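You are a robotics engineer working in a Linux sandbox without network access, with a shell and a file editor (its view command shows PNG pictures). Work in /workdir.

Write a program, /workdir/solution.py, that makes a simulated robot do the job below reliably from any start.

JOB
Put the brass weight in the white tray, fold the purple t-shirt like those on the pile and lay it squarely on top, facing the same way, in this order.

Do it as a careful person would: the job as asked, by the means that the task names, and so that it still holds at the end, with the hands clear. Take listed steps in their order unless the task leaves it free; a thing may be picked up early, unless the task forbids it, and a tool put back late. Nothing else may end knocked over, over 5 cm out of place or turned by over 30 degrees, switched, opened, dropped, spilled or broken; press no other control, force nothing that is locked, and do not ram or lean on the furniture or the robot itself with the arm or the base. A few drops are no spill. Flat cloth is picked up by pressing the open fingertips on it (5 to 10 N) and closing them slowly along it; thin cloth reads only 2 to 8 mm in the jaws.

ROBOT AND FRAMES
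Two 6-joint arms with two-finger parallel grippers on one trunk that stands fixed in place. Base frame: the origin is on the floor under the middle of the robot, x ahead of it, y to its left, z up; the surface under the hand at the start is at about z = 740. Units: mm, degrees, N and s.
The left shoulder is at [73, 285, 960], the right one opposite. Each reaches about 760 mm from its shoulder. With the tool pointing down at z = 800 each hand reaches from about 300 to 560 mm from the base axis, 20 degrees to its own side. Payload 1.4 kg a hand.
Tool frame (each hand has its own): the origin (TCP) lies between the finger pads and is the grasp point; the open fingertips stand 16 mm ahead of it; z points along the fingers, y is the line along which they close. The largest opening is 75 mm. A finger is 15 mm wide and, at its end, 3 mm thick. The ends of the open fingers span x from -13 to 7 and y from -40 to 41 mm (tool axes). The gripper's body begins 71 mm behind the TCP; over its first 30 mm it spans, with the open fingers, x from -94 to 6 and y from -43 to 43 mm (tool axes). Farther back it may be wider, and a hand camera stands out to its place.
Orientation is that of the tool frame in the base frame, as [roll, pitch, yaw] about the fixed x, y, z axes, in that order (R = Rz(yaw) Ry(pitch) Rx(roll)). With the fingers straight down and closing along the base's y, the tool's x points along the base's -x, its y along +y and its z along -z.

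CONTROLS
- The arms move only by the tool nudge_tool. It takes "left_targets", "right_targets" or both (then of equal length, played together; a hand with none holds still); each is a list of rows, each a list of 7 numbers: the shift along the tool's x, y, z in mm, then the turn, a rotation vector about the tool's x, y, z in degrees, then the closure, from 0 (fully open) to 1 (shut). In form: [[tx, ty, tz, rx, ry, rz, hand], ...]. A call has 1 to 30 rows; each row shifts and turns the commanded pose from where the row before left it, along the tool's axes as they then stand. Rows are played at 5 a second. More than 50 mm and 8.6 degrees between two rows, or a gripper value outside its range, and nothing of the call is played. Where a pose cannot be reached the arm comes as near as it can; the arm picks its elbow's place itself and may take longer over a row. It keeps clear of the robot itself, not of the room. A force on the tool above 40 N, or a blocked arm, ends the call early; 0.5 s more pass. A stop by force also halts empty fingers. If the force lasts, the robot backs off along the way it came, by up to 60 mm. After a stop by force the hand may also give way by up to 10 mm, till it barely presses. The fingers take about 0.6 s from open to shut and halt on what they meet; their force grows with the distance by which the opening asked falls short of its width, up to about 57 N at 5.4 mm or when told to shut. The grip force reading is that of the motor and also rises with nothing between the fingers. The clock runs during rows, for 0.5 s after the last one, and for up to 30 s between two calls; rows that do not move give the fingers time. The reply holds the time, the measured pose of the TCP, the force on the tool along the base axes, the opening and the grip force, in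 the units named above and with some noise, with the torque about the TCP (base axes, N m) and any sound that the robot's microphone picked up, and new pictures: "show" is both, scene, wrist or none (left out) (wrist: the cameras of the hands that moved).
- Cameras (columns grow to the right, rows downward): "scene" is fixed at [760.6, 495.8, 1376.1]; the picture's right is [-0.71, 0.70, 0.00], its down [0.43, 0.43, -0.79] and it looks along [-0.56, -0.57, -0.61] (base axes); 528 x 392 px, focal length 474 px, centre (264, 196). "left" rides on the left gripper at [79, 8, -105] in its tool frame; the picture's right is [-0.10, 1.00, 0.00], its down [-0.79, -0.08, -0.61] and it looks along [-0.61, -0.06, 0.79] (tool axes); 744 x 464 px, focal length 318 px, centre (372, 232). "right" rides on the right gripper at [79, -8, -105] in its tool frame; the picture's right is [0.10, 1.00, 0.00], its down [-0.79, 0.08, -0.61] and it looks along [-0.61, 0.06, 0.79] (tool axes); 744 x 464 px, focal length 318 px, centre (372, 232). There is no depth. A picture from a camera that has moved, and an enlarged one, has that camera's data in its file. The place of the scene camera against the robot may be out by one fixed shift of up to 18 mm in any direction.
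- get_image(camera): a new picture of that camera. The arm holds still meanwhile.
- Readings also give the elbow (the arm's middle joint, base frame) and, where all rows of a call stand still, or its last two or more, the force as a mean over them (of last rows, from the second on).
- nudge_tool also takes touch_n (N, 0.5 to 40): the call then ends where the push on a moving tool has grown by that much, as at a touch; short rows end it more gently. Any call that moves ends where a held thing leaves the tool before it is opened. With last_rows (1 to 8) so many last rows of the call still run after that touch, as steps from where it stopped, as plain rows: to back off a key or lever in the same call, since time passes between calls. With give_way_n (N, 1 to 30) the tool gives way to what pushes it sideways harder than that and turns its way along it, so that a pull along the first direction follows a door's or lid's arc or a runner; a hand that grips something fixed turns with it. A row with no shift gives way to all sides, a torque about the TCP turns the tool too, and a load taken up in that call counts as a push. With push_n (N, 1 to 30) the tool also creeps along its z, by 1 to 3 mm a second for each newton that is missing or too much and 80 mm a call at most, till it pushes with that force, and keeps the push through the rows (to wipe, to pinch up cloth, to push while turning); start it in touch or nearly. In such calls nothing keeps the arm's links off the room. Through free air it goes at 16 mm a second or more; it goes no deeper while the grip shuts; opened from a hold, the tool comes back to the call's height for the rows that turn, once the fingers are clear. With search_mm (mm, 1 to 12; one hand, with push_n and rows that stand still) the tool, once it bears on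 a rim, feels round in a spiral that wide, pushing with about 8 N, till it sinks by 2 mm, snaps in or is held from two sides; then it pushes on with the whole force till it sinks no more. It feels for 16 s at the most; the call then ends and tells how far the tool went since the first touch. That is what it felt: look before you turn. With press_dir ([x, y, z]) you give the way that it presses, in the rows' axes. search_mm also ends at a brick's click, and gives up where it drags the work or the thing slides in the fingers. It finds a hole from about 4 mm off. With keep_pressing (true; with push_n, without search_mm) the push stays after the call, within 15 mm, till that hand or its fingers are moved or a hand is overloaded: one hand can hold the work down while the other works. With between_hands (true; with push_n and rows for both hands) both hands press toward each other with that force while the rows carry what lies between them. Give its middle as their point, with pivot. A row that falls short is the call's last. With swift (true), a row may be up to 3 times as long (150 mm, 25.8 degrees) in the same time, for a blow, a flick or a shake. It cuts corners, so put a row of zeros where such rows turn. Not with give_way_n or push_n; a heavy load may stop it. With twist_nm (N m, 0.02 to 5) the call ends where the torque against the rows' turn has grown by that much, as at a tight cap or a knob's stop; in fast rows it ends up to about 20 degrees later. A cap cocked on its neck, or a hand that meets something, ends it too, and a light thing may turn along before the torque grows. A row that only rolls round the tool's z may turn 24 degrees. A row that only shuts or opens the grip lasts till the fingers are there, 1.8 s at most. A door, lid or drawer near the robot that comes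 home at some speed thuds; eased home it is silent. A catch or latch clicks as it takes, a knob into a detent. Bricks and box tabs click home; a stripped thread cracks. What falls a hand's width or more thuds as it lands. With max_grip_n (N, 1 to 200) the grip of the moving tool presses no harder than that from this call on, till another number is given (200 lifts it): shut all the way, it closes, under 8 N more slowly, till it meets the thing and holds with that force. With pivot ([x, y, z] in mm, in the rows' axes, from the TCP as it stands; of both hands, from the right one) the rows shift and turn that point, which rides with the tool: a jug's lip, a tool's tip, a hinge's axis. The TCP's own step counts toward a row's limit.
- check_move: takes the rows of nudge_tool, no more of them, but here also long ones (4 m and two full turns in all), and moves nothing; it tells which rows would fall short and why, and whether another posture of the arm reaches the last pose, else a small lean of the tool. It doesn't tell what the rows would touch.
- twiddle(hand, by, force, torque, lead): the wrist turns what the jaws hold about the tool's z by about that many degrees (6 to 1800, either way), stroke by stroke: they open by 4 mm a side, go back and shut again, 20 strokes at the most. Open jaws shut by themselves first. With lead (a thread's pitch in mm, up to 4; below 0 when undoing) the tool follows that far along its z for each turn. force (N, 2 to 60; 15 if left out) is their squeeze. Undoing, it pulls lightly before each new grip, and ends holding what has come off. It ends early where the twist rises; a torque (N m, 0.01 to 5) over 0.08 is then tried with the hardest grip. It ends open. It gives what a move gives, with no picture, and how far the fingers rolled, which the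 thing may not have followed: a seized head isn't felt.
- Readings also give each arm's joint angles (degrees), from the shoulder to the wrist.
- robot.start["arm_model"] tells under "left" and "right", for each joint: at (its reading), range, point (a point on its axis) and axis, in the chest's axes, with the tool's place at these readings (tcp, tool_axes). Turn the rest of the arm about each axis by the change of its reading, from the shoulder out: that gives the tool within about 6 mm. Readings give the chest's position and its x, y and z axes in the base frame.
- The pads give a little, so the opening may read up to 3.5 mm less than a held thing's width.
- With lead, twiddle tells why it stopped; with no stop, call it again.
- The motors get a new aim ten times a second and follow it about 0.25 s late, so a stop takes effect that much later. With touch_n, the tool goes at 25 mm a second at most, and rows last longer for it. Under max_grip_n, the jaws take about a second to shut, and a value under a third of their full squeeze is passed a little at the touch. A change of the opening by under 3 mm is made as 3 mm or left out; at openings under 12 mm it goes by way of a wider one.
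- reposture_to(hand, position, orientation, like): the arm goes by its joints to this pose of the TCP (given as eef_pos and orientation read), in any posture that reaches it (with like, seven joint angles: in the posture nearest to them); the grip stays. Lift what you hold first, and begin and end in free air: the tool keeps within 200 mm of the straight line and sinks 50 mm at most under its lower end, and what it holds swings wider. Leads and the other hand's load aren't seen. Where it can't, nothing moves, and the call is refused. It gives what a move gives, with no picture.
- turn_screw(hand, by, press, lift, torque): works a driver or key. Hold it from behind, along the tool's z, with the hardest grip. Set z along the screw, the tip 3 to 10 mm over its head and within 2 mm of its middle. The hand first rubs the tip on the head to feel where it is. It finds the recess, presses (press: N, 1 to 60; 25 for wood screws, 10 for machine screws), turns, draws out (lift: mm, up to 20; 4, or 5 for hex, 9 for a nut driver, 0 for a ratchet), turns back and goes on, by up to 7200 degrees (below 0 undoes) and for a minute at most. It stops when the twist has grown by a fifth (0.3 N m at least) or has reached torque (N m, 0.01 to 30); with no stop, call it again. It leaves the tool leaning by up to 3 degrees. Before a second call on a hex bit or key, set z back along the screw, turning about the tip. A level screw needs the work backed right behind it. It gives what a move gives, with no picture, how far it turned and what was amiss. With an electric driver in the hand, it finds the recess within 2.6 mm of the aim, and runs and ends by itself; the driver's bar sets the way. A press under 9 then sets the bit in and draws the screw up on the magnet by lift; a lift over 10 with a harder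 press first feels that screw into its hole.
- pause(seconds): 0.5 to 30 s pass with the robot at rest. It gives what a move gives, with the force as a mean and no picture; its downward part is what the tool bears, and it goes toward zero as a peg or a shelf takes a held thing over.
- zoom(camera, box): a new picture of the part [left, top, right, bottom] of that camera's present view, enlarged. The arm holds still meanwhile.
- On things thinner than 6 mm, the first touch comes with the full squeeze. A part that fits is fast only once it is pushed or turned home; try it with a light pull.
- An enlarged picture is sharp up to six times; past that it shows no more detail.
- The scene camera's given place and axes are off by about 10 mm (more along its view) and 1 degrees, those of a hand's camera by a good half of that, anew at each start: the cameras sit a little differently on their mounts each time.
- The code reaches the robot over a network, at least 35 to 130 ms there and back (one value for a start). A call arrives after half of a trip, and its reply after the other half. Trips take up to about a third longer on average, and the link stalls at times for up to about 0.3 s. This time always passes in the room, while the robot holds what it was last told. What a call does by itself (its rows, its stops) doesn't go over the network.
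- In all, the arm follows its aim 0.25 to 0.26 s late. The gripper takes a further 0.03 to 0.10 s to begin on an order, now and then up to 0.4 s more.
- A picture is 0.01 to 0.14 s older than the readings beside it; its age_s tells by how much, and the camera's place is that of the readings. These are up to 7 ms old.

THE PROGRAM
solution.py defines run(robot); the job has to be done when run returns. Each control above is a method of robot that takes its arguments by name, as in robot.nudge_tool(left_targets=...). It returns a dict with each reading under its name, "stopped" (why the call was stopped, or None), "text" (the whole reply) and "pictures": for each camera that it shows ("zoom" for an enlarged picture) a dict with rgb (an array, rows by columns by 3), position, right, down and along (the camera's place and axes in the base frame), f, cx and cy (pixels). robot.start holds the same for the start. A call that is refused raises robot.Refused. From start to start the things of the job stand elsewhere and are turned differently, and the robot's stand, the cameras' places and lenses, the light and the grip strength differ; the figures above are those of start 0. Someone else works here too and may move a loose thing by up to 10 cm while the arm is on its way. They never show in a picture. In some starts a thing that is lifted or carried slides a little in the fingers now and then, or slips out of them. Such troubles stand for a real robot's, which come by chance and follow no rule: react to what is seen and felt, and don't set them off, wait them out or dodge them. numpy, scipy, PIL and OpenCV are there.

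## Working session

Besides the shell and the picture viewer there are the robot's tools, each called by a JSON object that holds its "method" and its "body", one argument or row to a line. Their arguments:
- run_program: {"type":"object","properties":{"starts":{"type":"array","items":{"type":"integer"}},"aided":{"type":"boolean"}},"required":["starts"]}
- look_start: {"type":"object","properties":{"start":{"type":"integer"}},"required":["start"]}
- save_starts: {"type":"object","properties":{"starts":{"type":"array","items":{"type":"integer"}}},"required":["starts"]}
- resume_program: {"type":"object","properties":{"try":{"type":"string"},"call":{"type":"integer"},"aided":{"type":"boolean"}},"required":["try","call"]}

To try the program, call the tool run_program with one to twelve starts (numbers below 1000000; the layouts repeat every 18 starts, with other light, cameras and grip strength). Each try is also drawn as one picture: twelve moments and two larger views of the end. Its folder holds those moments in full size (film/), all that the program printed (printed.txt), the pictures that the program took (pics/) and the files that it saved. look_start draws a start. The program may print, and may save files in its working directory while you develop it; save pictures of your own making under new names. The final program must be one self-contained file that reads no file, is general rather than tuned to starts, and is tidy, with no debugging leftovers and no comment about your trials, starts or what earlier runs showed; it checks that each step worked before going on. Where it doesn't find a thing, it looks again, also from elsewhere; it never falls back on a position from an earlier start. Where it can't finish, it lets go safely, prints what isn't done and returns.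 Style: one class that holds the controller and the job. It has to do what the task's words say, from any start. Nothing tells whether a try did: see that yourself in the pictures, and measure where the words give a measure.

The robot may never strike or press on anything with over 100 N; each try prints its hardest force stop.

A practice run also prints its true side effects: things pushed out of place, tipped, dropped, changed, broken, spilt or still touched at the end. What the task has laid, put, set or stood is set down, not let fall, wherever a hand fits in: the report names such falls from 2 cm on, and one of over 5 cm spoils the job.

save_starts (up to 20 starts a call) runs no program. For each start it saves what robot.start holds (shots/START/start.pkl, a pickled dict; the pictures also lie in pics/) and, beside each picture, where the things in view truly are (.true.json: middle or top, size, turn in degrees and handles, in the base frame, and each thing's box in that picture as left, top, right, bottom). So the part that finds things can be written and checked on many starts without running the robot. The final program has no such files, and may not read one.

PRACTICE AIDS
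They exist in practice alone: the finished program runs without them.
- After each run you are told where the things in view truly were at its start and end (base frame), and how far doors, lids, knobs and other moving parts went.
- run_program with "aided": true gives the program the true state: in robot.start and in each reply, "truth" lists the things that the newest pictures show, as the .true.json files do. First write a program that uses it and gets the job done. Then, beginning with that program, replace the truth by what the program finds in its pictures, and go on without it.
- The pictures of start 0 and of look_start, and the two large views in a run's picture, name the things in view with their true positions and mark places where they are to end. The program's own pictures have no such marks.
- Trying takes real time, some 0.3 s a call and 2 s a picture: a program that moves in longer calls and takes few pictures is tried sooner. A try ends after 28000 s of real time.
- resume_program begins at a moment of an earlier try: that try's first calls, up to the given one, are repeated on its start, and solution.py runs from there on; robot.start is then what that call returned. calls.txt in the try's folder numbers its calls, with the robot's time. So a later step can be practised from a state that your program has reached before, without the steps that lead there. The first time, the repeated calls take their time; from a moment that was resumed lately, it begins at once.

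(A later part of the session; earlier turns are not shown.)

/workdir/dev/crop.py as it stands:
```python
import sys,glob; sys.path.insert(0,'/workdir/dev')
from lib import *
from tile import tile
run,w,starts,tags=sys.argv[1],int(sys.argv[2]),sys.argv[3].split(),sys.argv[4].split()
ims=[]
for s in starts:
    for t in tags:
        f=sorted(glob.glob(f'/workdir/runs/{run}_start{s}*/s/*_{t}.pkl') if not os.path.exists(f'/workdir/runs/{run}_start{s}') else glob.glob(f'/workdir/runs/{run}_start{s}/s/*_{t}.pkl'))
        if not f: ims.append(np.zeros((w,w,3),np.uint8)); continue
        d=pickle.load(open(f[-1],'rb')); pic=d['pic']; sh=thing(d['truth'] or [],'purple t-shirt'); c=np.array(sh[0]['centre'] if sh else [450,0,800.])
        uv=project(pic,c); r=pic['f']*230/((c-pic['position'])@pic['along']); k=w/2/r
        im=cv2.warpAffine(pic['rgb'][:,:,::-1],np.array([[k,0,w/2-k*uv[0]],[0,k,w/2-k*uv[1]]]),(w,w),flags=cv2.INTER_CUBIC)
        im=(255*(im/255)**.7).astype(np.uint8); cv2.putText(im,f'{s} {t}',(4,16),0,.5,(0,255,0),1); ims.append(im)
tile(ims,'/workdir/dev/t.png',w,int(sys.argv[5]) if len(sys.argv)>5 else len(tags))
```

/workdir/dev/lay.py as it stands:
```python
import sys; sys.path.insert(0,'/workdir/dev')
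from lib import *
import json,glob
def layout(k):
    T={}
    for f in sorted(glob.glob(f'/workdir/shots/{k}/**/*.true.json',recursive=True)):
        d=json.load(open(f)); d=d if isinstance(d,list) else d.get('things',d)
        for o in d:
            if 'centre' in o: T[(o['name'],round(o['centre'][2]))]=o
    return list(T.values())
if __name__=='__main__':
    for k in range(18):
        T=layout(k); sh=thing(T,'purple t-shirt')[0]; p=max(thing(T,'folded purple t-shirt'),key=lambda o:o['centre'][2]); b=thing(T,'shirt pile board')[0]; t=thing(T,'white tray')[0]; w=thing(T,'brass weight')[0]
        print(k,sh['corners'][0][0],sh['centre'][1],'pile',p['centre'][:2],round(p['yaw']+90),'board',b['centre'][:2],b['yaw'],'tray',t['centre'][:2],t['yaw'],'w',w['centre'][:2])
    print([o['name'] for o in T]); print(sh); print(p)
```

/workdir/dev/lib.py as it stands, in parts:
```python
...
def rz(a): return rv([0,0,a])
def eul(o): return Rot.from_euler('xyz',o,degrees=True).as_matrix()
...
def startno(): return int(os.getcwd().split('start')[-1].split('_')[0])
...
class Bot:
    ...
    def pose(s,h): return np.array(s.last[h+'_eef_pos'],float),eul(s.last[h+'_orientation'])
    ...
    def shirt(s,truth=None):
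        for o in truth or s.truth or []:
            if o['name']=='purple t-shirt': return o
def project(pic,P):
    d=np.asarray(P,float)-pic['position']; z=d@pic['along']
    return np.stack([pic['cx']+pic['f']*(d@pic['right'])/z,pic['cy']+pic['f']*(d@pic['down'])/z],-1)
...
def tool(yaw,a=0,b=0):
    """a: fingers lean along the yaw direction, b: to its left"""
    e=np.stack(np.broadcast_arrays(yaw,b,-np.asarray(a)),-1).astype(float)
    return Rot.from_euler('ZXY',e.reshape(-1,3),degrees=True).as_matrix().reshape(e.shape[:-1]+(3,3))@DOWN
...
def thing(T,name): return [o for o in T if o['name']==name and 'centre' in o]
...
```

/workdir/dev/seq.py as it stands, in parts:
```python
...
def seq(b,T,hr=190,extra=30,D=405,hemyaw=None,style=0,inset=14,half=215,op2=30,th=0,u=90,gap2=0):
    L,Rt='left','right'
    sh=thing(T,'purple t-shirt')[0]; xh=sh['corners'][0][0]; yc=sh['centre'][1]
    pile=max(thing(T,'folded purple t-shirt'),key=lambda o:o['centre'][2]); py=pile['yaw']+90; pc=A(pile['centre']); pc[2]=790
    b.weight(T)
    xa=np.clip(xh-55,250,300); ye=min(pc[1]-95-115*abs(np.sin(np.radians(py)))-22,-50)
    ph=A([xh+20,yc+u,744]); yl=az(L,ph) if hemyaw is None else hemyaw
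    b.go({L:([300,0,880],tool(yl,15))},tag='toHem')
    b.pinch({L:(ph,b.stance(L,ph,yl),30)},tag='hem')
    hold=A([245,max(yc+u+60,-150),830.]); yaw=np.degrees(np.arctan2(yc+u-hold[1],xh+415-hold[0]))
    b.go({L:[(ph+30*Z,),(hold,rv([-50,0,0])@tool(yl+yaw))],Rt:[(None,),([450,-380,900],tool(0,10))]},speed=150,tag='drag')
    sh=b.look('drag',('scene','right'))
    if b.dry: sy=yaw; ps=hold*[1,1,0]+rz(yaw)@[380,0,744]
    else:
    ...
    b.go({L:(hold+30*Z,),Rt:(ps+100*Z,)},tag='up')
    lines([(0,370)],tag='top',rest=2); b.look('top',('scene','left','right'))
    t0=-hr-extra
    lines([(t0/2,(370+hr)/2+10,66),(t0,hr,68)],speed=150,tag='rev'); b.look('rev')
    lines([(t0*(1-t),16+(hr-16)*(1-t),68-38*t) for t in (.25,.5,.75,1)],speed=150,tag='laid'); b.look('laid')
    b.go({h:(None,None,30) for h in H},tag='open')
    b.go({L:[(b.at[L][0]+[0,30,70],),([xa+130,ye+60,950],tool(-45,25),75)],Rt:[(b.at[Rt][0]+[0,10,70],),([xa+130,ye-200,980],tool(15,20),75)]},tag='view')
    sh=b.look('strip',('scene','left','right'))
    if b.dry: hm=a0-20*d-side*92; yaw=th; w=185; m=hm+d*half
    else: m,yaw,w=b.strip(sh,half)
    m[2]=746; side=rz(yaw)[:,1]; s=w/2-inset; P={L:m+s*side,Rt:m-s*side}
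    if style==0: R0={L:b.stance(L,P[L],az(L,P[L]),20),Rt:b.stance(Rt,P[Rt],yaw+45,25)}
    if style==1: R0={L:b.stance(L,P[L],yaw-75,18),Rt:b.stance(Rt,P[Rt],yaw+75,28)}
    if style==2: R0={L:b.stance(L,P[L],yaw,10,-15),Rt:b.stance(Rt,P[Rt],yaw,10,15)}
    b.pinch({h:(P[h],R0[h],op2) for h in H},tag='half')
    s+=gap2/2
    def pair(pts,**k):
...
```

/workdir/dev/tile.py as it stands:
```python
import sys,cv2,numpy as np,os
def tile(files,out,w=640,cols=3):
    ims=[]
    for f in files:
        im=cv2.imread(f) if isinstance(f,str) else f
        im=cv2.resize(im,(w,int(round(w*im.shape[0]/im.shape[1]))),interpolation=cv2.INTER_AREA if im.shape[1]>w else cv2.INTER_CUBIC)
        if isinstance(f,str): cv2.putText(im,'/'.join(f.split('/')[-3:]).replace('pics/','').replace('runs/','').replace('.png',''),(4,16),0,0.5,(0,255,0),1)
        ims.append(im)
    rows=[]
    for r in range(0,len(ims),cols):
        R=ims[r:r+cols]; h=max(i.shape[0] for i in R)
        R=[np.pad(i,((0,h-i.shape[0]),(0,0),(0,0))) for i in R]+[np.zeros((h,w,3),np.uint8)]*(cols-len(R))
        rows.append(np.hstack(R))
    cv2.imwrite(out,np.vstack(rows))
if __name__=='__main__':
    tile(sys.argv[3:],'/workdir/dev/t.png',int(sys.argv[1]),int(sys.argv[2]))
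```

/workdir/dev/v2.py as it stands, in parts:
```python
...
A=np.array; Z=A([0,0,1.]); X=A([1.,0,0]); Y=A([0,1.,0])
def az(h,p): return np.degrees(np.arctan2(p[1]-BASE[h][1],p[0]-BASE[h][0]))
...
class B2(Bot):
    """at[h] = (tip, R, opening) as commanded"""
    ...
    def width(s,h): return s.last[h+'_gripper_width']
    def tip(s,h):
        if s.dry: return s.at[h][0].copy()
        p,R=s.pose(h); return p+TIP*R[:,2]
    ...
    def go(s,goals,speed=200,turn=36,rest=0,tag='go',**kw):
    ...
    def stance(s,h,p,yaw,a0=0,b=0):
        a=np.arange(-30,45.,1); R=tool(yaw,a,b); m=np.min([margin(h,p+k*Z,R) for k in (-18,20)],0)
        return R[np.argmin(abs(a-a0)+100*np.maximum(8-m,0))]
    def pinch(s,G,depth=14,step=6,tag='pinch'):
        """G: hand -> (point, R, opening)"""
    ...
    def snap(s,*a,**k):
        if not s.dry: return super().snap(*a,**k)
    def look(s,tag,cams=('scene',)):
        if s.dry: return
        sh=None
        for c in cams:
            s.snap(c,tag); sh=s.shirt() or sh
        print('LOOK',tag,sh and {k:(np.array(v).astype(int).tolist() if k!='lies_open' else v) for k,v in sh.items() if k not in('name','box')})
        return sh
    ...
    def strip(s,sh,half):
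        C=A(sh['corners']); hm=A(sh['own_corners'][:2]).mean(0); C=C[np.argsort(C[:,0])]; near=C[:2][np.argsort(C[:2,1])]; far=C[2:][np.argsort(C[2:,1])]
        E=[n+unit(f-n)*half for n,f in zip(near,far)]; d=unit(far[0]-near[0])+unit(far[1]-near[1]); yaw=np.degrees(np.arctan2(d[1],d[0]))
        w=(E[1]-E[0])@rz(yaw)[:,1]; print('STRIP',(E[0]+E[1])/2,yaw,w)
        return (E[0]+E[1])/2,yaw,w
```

View /workdir/dev/t.png

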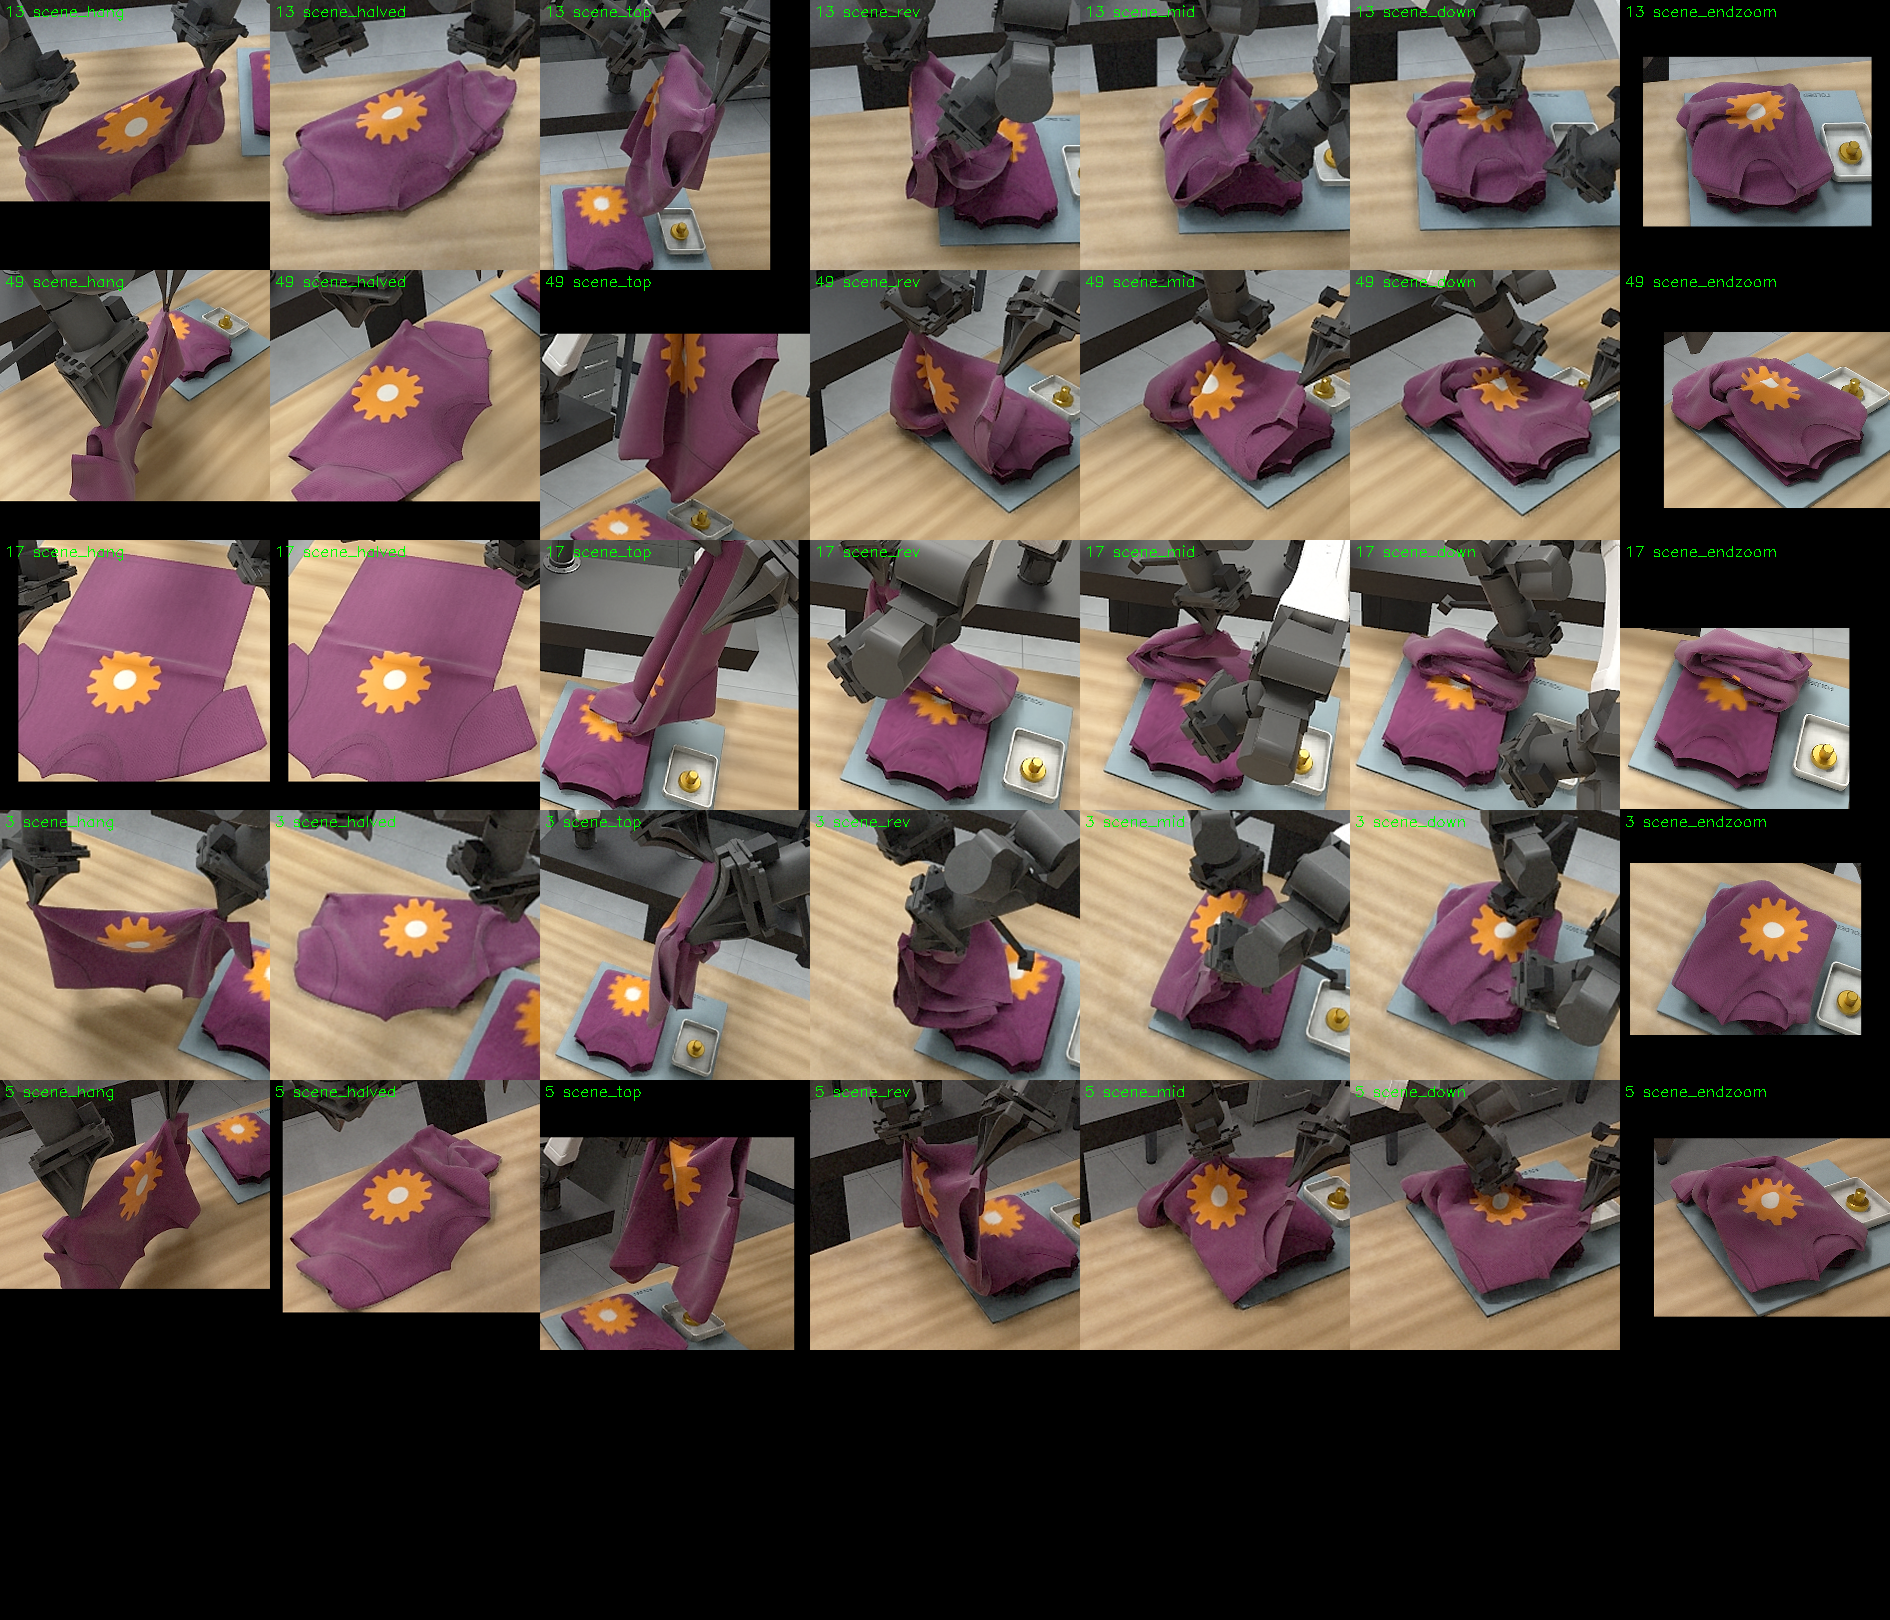

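```bash
cd /workdir; sed -n 28,40p runs/008_start49/calls.txt | cut -c1-100; cat > dev/seq3.py <<'E'
from v2 import *
L,Rt='left','right'
def zoomat(b,c,tag,rad=200):
    pic=b.scene; uv=project(pic,c); r=pic['f']*rad/np.linalg.norm(c-pic['position']); hh,ww=pic['rgb'].shape[:2]
    b.snap('scene',tag,[max(uv[0]-r,0),max(uv[1]-r*.75,0),min(uv[0]+r,ww),min(uv[1]+r*.75,hh)])
def second(b,T,inset=40,half=215,op2=60,gap2=10,yl=-85,yr=85,al=25,ar=32,depth=14,stop=None,over=135,vs=150):
    pile=max(thing(T,'folded purple t-shirt'),key=lambda o:o['centre'][2]); py=pile['yaw']+90; pc=A(pile['centre']); pc[2]=790
    b.scene=b.snap('scene','strip')
    if b.dry: m,yaw,w=A([479,-129,746.]),0,180
    else: m,yaw,w=b.strip(b.shirt(),half)
    m[2]=746; side=rz(yaw)[:,1]; s=w/2-inset; P={L:m+s*side,Rt:m-s*side}
    R0={L:b.stance(L,P[L],yaw+yl,al),Rt:b.stance(Rt,P[Rt],yaw+yr,ar)}
    b.pinch({h:(P[h]-7*rz(az(h,P[h]))[:,0],R0[h],op2) for h in H},tag='half',depth=depth)
    s+=gap2/2
    def pair(pts,**k):
        G={h:[] for h in H}
        for c,a in pts:
            for h,sg in ((L,1),(Rt,-1)): G[h].append((c+sg*s*rz(a)[:,1],rz(a-yaw)@R0[h]))
        b.go(G,**k)
    d=rz(py)[:,0]
    pair([(m+150*Z,yaw)],speed=vs,tag='h1'); b.look('h1',('scene','left','right'))
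    pair([(m+290*Z,yaw)],speed=vs,tag='h2'); b.look('h2',('scene','left','right'))
    if stop: return
    pair([(pc+d*over+255*Z,py),(pc+d*over+215*Z,py)],rest=2,tag='over'); b.look('over')
    pair([(pc+d*70+190*Z,py),(pc-d*20+125*Z,py)],speed=120,tag='mid'); b.look('mid')
    pair([(pc-d*100+26*Z,py)],speed=120,tag='down'); b.look('down')
    b.go({h:(None,None,30) for h in H},tag='open')
    b.go({h:[(b.at[h][0]-25*b.at[h][1][:,2]-10*d,),(b.at[h][0]+[-20,sg*40,90],),(pc+[-60,sg*150,190],tool(-sg*40,20),75)] for h,sg in ((L,1),(Rt,-1))},tag='away')
    b.look('end',('scene','left','right'))
    if not b.dry: zoomat(b,pc,'endzoom')
if __name__=='__main__':
    from seq2 import dry; dry(second)
E
cd dev; python seq3.py; python crop.py 008 320 "4 12" "scene_strip scene_h1 scene_h2 scene_over scene_mid scene_down"
```

```text
28 46.7 s get_image
29 49.8 s nudge_tool
30 49.9 s get_image
31 50.9 s nudge_tool
32 53.9 s nudge_tool
33 54.0 s get_image
34 54.1 s get_image
35 54.2 s get_image
36 56.8 s nudge_tool
37 56.9 s get_image
38 57.0 s get_image
39 69.6 s nudge_tool
40 69.7 s get_image
half0    15 gap ((-3, 'ha', 'ha'), 0) left m (11, 0) tilt 25-(25, 17) right m (20, 0) tilt 32-(32, 17)
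half     15 gap ((-3, 'ha', 'ha'), 0) left m (22, 0) tilt 25-(25, 17) right m (44, 0) tilt 32-(32, 17)
h1       6 gap ((-3, 'ha', 'ha'), 0) left m (8, 0) tilt 29-(29, 17) right m (29, 0) tilt 32-(32, 17)
h2       5 gap ((6, 'ha', 'ha'), 0) left m (8, 0) tilt 42-(42, 17) right m (9, 0) tilt 36-(36, 17)
over     13 gap ((8, 'ha', 'ha'), 16) left m (8, 2) tilt 27-(47, 3) right m (8, 0) tilt 35-(80, 12)
mid      9 gap ((-2, 'ha', 'ha'), 16) left m (8, 5) tilt 25-(25, 17) right m (8, 3) tilt 32-(43, 12)
down     6 gap ((-1, 'ha', 'ha'), 0) left m (21, 5) tilt 25-(25, 17) right m (15, 5) tilt 32-(32, 17)
away     12 gap ((20, 'ha', 'ha'), 4) left m (17, 5) tilt 20-(20, 17) right m (9, 12) tilt 20-(26, 5)
```

View /workdir/dev/t.png

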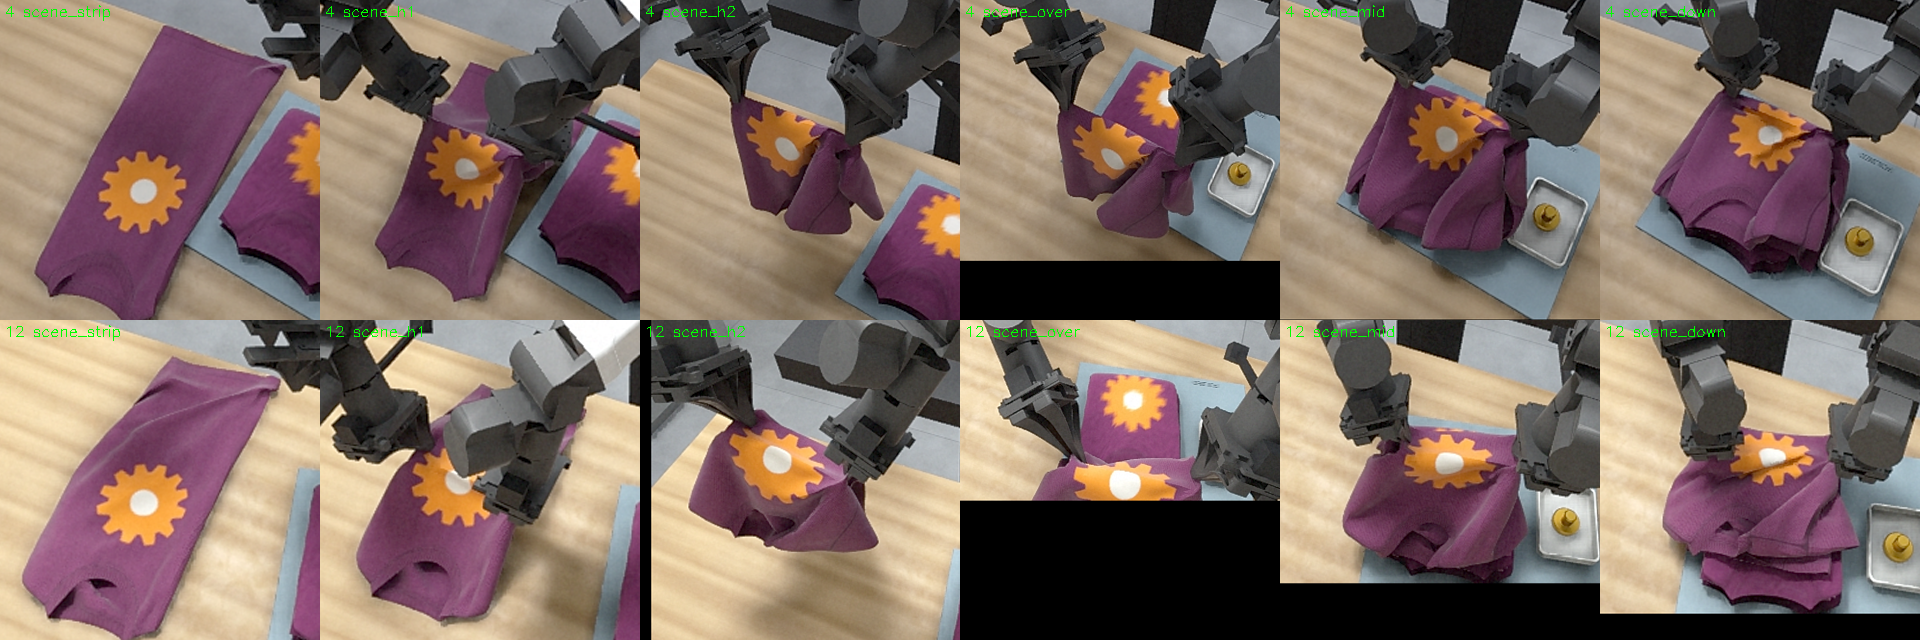

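```bash
cd /workdir; cat > solution.py <<'E'
import sys; sys.path.insert(0,'/workdir/dev')
from seq3 import *
from lay import layout
@guard
def run(robot):
    second(B2(robot),layout(13),inset=9,op2=55,gap2=8,al=22,ar=26)
E
```

```text
(no output)
```

{"method": "resume_program", "body": {
  "try": "008_start49",
  "call": 32,
  "aided": true
}}

```text
start 49: the program ran to its end; ended at 83 s after 27 calls; force stops 0; side effects: none; picture: runs/010_start49/film.png
truly, at the start (base frame, mm): brass weight middle [324.0, -23.0, 757.0], turned 72.0 degrees; white tray top [469.0, 348.0, 752.0], turned 84.0 degrees; purple t-shirt middle [529.0, -255.0, 742.0], its own corners (two of the hem, then the upper outer ends) [[298.0, -88.0, 742.0], [298.0, -421.0, 742.0], [644.0, -507.0, 743.0], [644.0, -3.0, 743.0]], the middle of its top edge [732.0, -255.0, 742.0], 100% lying open; folded purple t-shirt middle [445.0, 177.0, 779.0], turned -95.0 degrees; folded purple t-shirt middle [455.0, 175.0, 758.0], turned -98.0 degrees; shirt pile board middle [448.0, 231.0, 744.0], turned -96.0 degrees; white tray middle [469.0, 348.0, 759.0], turned -96.0 degrees
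truly, at the end (base frame, mm): brass weight middle [472.0, 348.0, 769.0], turned 129.0 degrees; white tray top [469.0, 348.0, 752.0], turned 84.0 degrees; purple t-shirt middle [469.0, 85.0, 793.0], its own corners (two of the hem, then the upper outer ends) [[517.0, 40.0, 746.0], [515.0, 41.0, 772.0], [530.0, 73.0, 815.0], [519.0, 50.0, 748.0]], the middle of its top edge [536.0, 25.0, 742.0], 24% lying open; white tray middle [469.0, 348.0, 759.0], turned -96.0 degrees; folded purple t-shirt middle [445.0, 177.0, 779.0], turned -95.0 degrees; shirt pile board middle [448.0, 231.0, 744.0], turned -96.0 degrees; folded purple t-shirt middle [455.0, 175.0, 758.0], turned -98.0 degrees
```

```bash
cd /workdir; ls -d runs/010*; python dev/crop.py 010 380 "49" "scene_h1 scene_h2 scene_mid scene_down scene_endzoom left_half0 left_half right_half0 right_half right_h2" 5; grep -H -E "^(side|half)  |reach|EXC|LOOK (h2|end)" runs/010*/log.txt | sed 's/dR.*F=/F=/' | cut -c10-330
```

```text
runs/010_start49
start49/log.txt:half       l t=66.8/84 p=[474.7 -40.1 761.8] dp=[ 7.9 -1.3 18.7] F=[-1.8, 2.8, 6.3] w=1.6 g=1.1 
start49/log.txt:half       r t=66.8/84 p=[ 472.8 -215.1  758.5] dp=[ 0.2 -0.2 15.7] F=[-1.5, -0.2, 6.1] w=4.3 g=18.2 
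start49/log.txt:LOOK h2 {'centre': [477, -190, 885], 'corners': [[410, -230, 750], [544, -271, 851], [548, -141, 779], [447, -124, 742]], 'top_z': 1041, 'own_corners': [[410, -230, 750], [474, -224, 828], [496, -168, 838], [479, -144, 741]], 'lies_open': 0.14, 'neck': [479, -239, 816]}
start49/log.txt:LOOK end {'centre': [469, 85, 793], 'corners': [[332, 89, 807], [482, -34, 748], [596, 91, 759], [492, 174, 810]], 'top_z': 831, 'own_corners': [[517, 40, 746], [515, 41, 772], [530, 73, 815], [519, 50, 748]], 'lies_open': 0.24, 'neck': [536, 25, 742]}
```

View /workdir/dev/t.png

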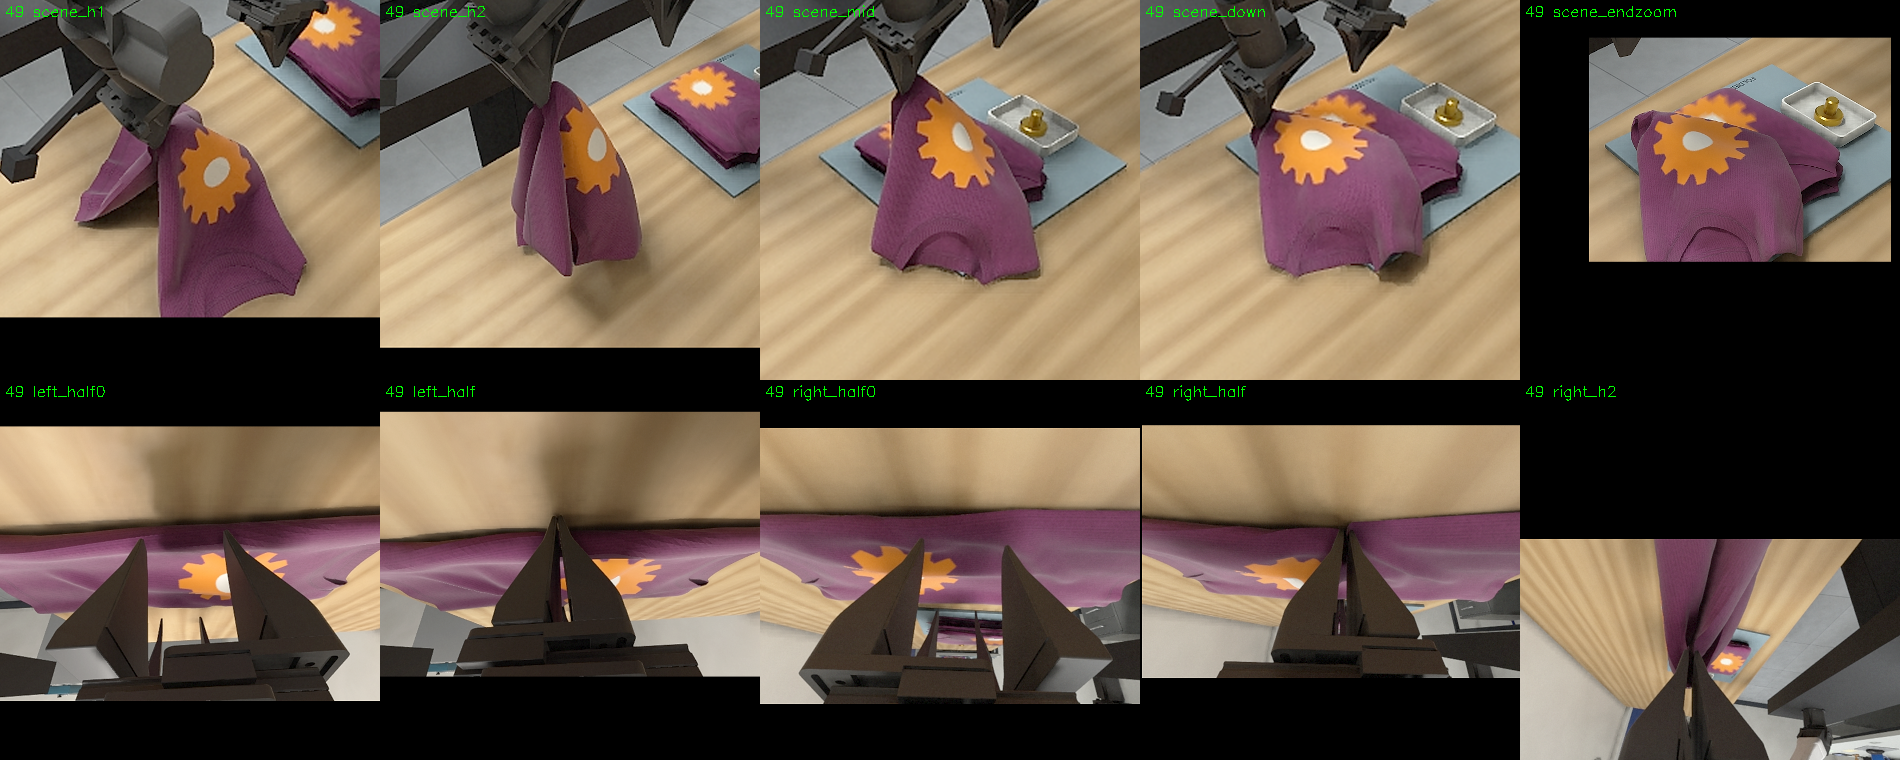

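```bash
cd /workdir; cat > dev/t2.py <<'E'
import sys; sys.path.insert(0,'/workdir/dev')
from v2 import *
from tile import tile
ims=[]
for k in range(12):
    d=pickle.load(open(f'/workdir/shots/{k}/start.pkl','rb'))
    for h in H:
        pic=d['pictures'][h]; p=A(d[h+'_eef_pos']); R=eul(d[h+'_orientation'])
        if k<3: print(k,h,(R.T@(pic['position']-p)).round(1),(R.T@pic['along']).round(3),pic['f'],pic['cx'],pic['cy'],pic['rgb'].shape)
        for sg in (-1,1):
            uv=project(pic,p+R@[7,sg*38,16]); K=3
            im=cv2.warpAffine(pic['rgb'][:,:,::-1],A([[K,0,75-K*(uv[0]-.5)],[0,K,50-K*(uv[1]-.5)]]),(150,150),flags=cv2.INTER_CUBIC)
            cv2.circle(im,(75,50),2,(0,255,0),-1); u2=project(pic,p+R@[-7,sg*38,16]); cv2.circle(im,tuple(((u2-uv)*K+[75,50]).astype(int)),2,(0,255,255),-1); ims.append(im)
tile(ims,'/workdir/dev/t.png',150,12)
E
python dev/t2.py
```

```text
0 left [  79.2    6.8 -104.2] [-0.61  -0.061  0.79 ] 318.5 372.0 232.0 (464, 744, 3)
0 right [  78.8   -7.7 -104.4] [-0.609  0.06   0.791] 318.5 372.0 232.0 (464, 744, 3)
1 left [  78.     7.  -104.4] [-0.608 -0.061  0.791] 318.5 372.0 232.0 (464, 744, 3)
1 right [  79.1   -7.5 -104.4] [-0.609  0.059  0.791] 318.5 372.0 232.0 (464, 744, 3)
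2 left [  78.8    6.  -104.1] [-0.61  -0.059  0.79 ] 318.5 372.0 232.0 (464, 744, 3)
2 right [  79.    -7.8 -104.2] [-0.609  0.06   0.791] 318.5 372.0 232.0 (464, 744, 3)
```

View /workdir/dev/t.png

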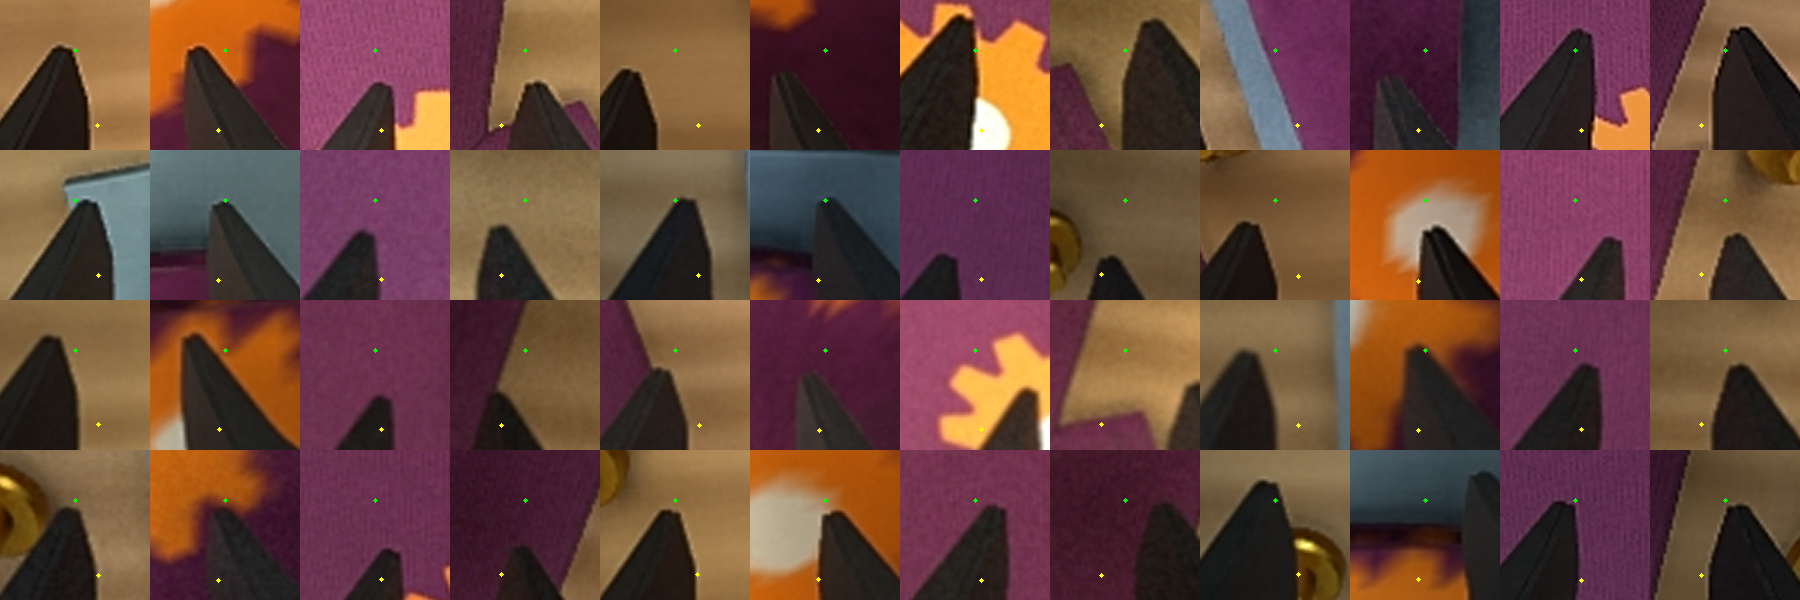

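```bash
cd /workdir; cat > dev/vis.py <<'E'
from v2 import *
from scipy.optimize import least_squares
APEX=A([3,0,16.])
def purple(rgb):
    f=np.log(cv2.GaussianBlur(rgb.astype(np.float32),(0,0),1.0)+8)
    return (f[...,0]+f[...,2])/2-f[...,1]
def sample(img,pic,P,fill=0):
    uv=(project(pic,P)-.5).astype(np.float32); uv[(P-pic['position'])@pic['along']<10]=-10
    return cv2.remap(img,uv[...,0],uv[...,1],cv2.INTER_LINEAR,borderValue=fill)
def apexes(wide,narrow,p,R):
    a,b=[np.log(cv2.GaussianBlur(x['rgb'].astype(np.float32),(0,0),1.0)+10) for x in(wide,narrow)]
    d=b-a; d=(d-np.median(d,axis=(0,1))).max(-1); out=[]
    for sg in(-1,1):
        u,v=project(wide,p+R@(APEX+[0,sg*39,0])).astype(int); win=d[v-45:v+70,u-50:u+50]
        n,lab,st,_=cv2.connectedComponentsWithStats((win>max(.2,.3*np.percentile(win,95))).astype(np.uint8))
        ys,xs=np.nonzero(lab==1+st[1:,4].argmax()); out.append((u-50+xs[ys<=ys.min()+1].mean()+.5,v-45+ys.min()+.5))
    return A(out)
def calibrate(b,hands=H):
    b.go({h:(None,None,75) for h in hands},tag='cal',rest=2); W={h:b.snap(h,'cal1') for h in hands}
    b.go({h:(None,None,14) for h in hands},tag='cal'); b.mount={}
    for h in hands:
        p,R=b.pose(h); uv=apexes(W[h],b.snap(h,'cal2'),p,R); P=A([p+R@(APEX+[0,sg*39,0]) for sg in(-1,1)])
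        r=least_squares(lambda d:(project(W[h],P-R@d)-uv).ravel(),np.zeros(3)); b.mount[h]=r.x; print('MOUNT',h,r.x,r.fun)
def inset(b,h,out,tag='ins'):
    """how far the cloth's edge lies beyond the fingertips, along out"""
    pic=dict(b.snap(h,tag)); p,R=b.pose(h); pic['position']=pic['position']+R@b.mount[h]
    t=np.arange(50,-40,-.5); P=p+R@APEX+t[:,None,None]*out+np.linspace(-12,12,9)[:,None]*np.cross(Z,out)
    m=sample(purple(pic['rgb']),pic,P).mean(1)>.3
    ok=np.nonzero(m[1:]&~m[:-1])[0]
    return t[ok[np.argmin(abs(t[ok]-12))]] if len(ok) else None
def edgepinch(b,G,want,depth=14,step=6,tag='half',tol=3):
    """G: hand -> (point,R,opening,out)"""
    b.go({h:[(g[0]+80*Z,g[1],g[2]),(g[0]+20*Z,)] for h,g in G.items()},tag=tag+'0')
    P={h:g[0]+(g[0]-b.tip(h))*[1,1,0] for h,g in G.items()}; todo=list(G); got={}
    for attempt in range(3):
        off=list(todo)
        for i in range(4):
            b.go({h:[(b.at[h][0]*[1,1,0]+(P[h][2]+24)*Z,None,G[h][2]),(P[h]+24*Z,),(P[h]-depth*Z,)] for h in off},speed=80,tag='press')
            for h in list(off):
                v=inset(b,h,G[h][3]); print('INSET',h,v); got[h]=v
                if v is None or abs(v-want)<=tol: off.remove(h)
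                else: P[h]=P[h]+G[h][3]*(v-want)*.85
            if not off: break
        ws=list(np.arange(G[todo[0]][2]-step,11.9,-step))+[0,0,0]
        b.run({h:[(b.at[h][0]-.3*(i%2)*Z,b.at[h][1],v) for i,v in enumerate(ws,1)] for h in todo},tag)
        for h in todo: b.snap(h,tag)
        todo=[h for h in todo if b.width(h)<.8]
        if not todo: break
        want+=4
    return {h:b.tip(h) for h in G}
E
python - <<'E'
s=open('/workdir/dev/seq3.py').read()
s=s.replace("from v2 import *","from vis import *")
s=s.replace("""    b.pinch({h:(P[h]-7*rz(az(h,P[h]))[:,0],R0[h],op2) for h in H},tag='half',depth=depth)
    s+=gap2/2""","""    calibrate(b)
    Q=edgepinch(b,{h:(P[h]-4*X,R0[h],op2,sg*side) for h,sg in ((L,1),(Rt,-1))},inset,depth=depth)
    m=(Q[L]+Q[Rt])/2; m[2]=746; s=(Q[L]-Q[Rt])@side/2+gap2/2; print('SPAN',Q,2*s)""")
s=s.replace("al=25,ar=32","al=22,ar=26")
open('/workdir/dev/seq3.py','w').write(s)
s=open('/workdir/dev/seq.py').read()
s=s.replace("    if b.dry: hm=a0","    if style is None: return\n    if b.dry: hm=a0").replace("250,300)","265,300)")
open('/workdir/dev/seq.py','w').write(s)
E
cat > solution.py <<'E'
import sys; sys.path.insert(0,'/workdir/dev')
from seq import seq
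from seq3 import *
V={13:dict(inset=8,op2=50,gap2=8),31:dict(inset=14,op2=50,gap2=8),49:dict(inset=8,op2=70,gap2=8),67:dict(inset=14,op2=70,gap2=16),85:dict(inset=20,op2=70,gap2=16),103:dict(inset=11,op2=60,gap2=0),139:dict(inset=11,op2=60,gap2=24),175:dict(inset=11,op2=42,gap2=8)}
@guard
def run(robot):
    v=V[startno()]; print(v); b=B2(robot); T=robot.start['truth']
    seq(b,T,style=None,hemyaw=-25,hr=185); second(b,T,**v)
E
```

```text
(no output)
```

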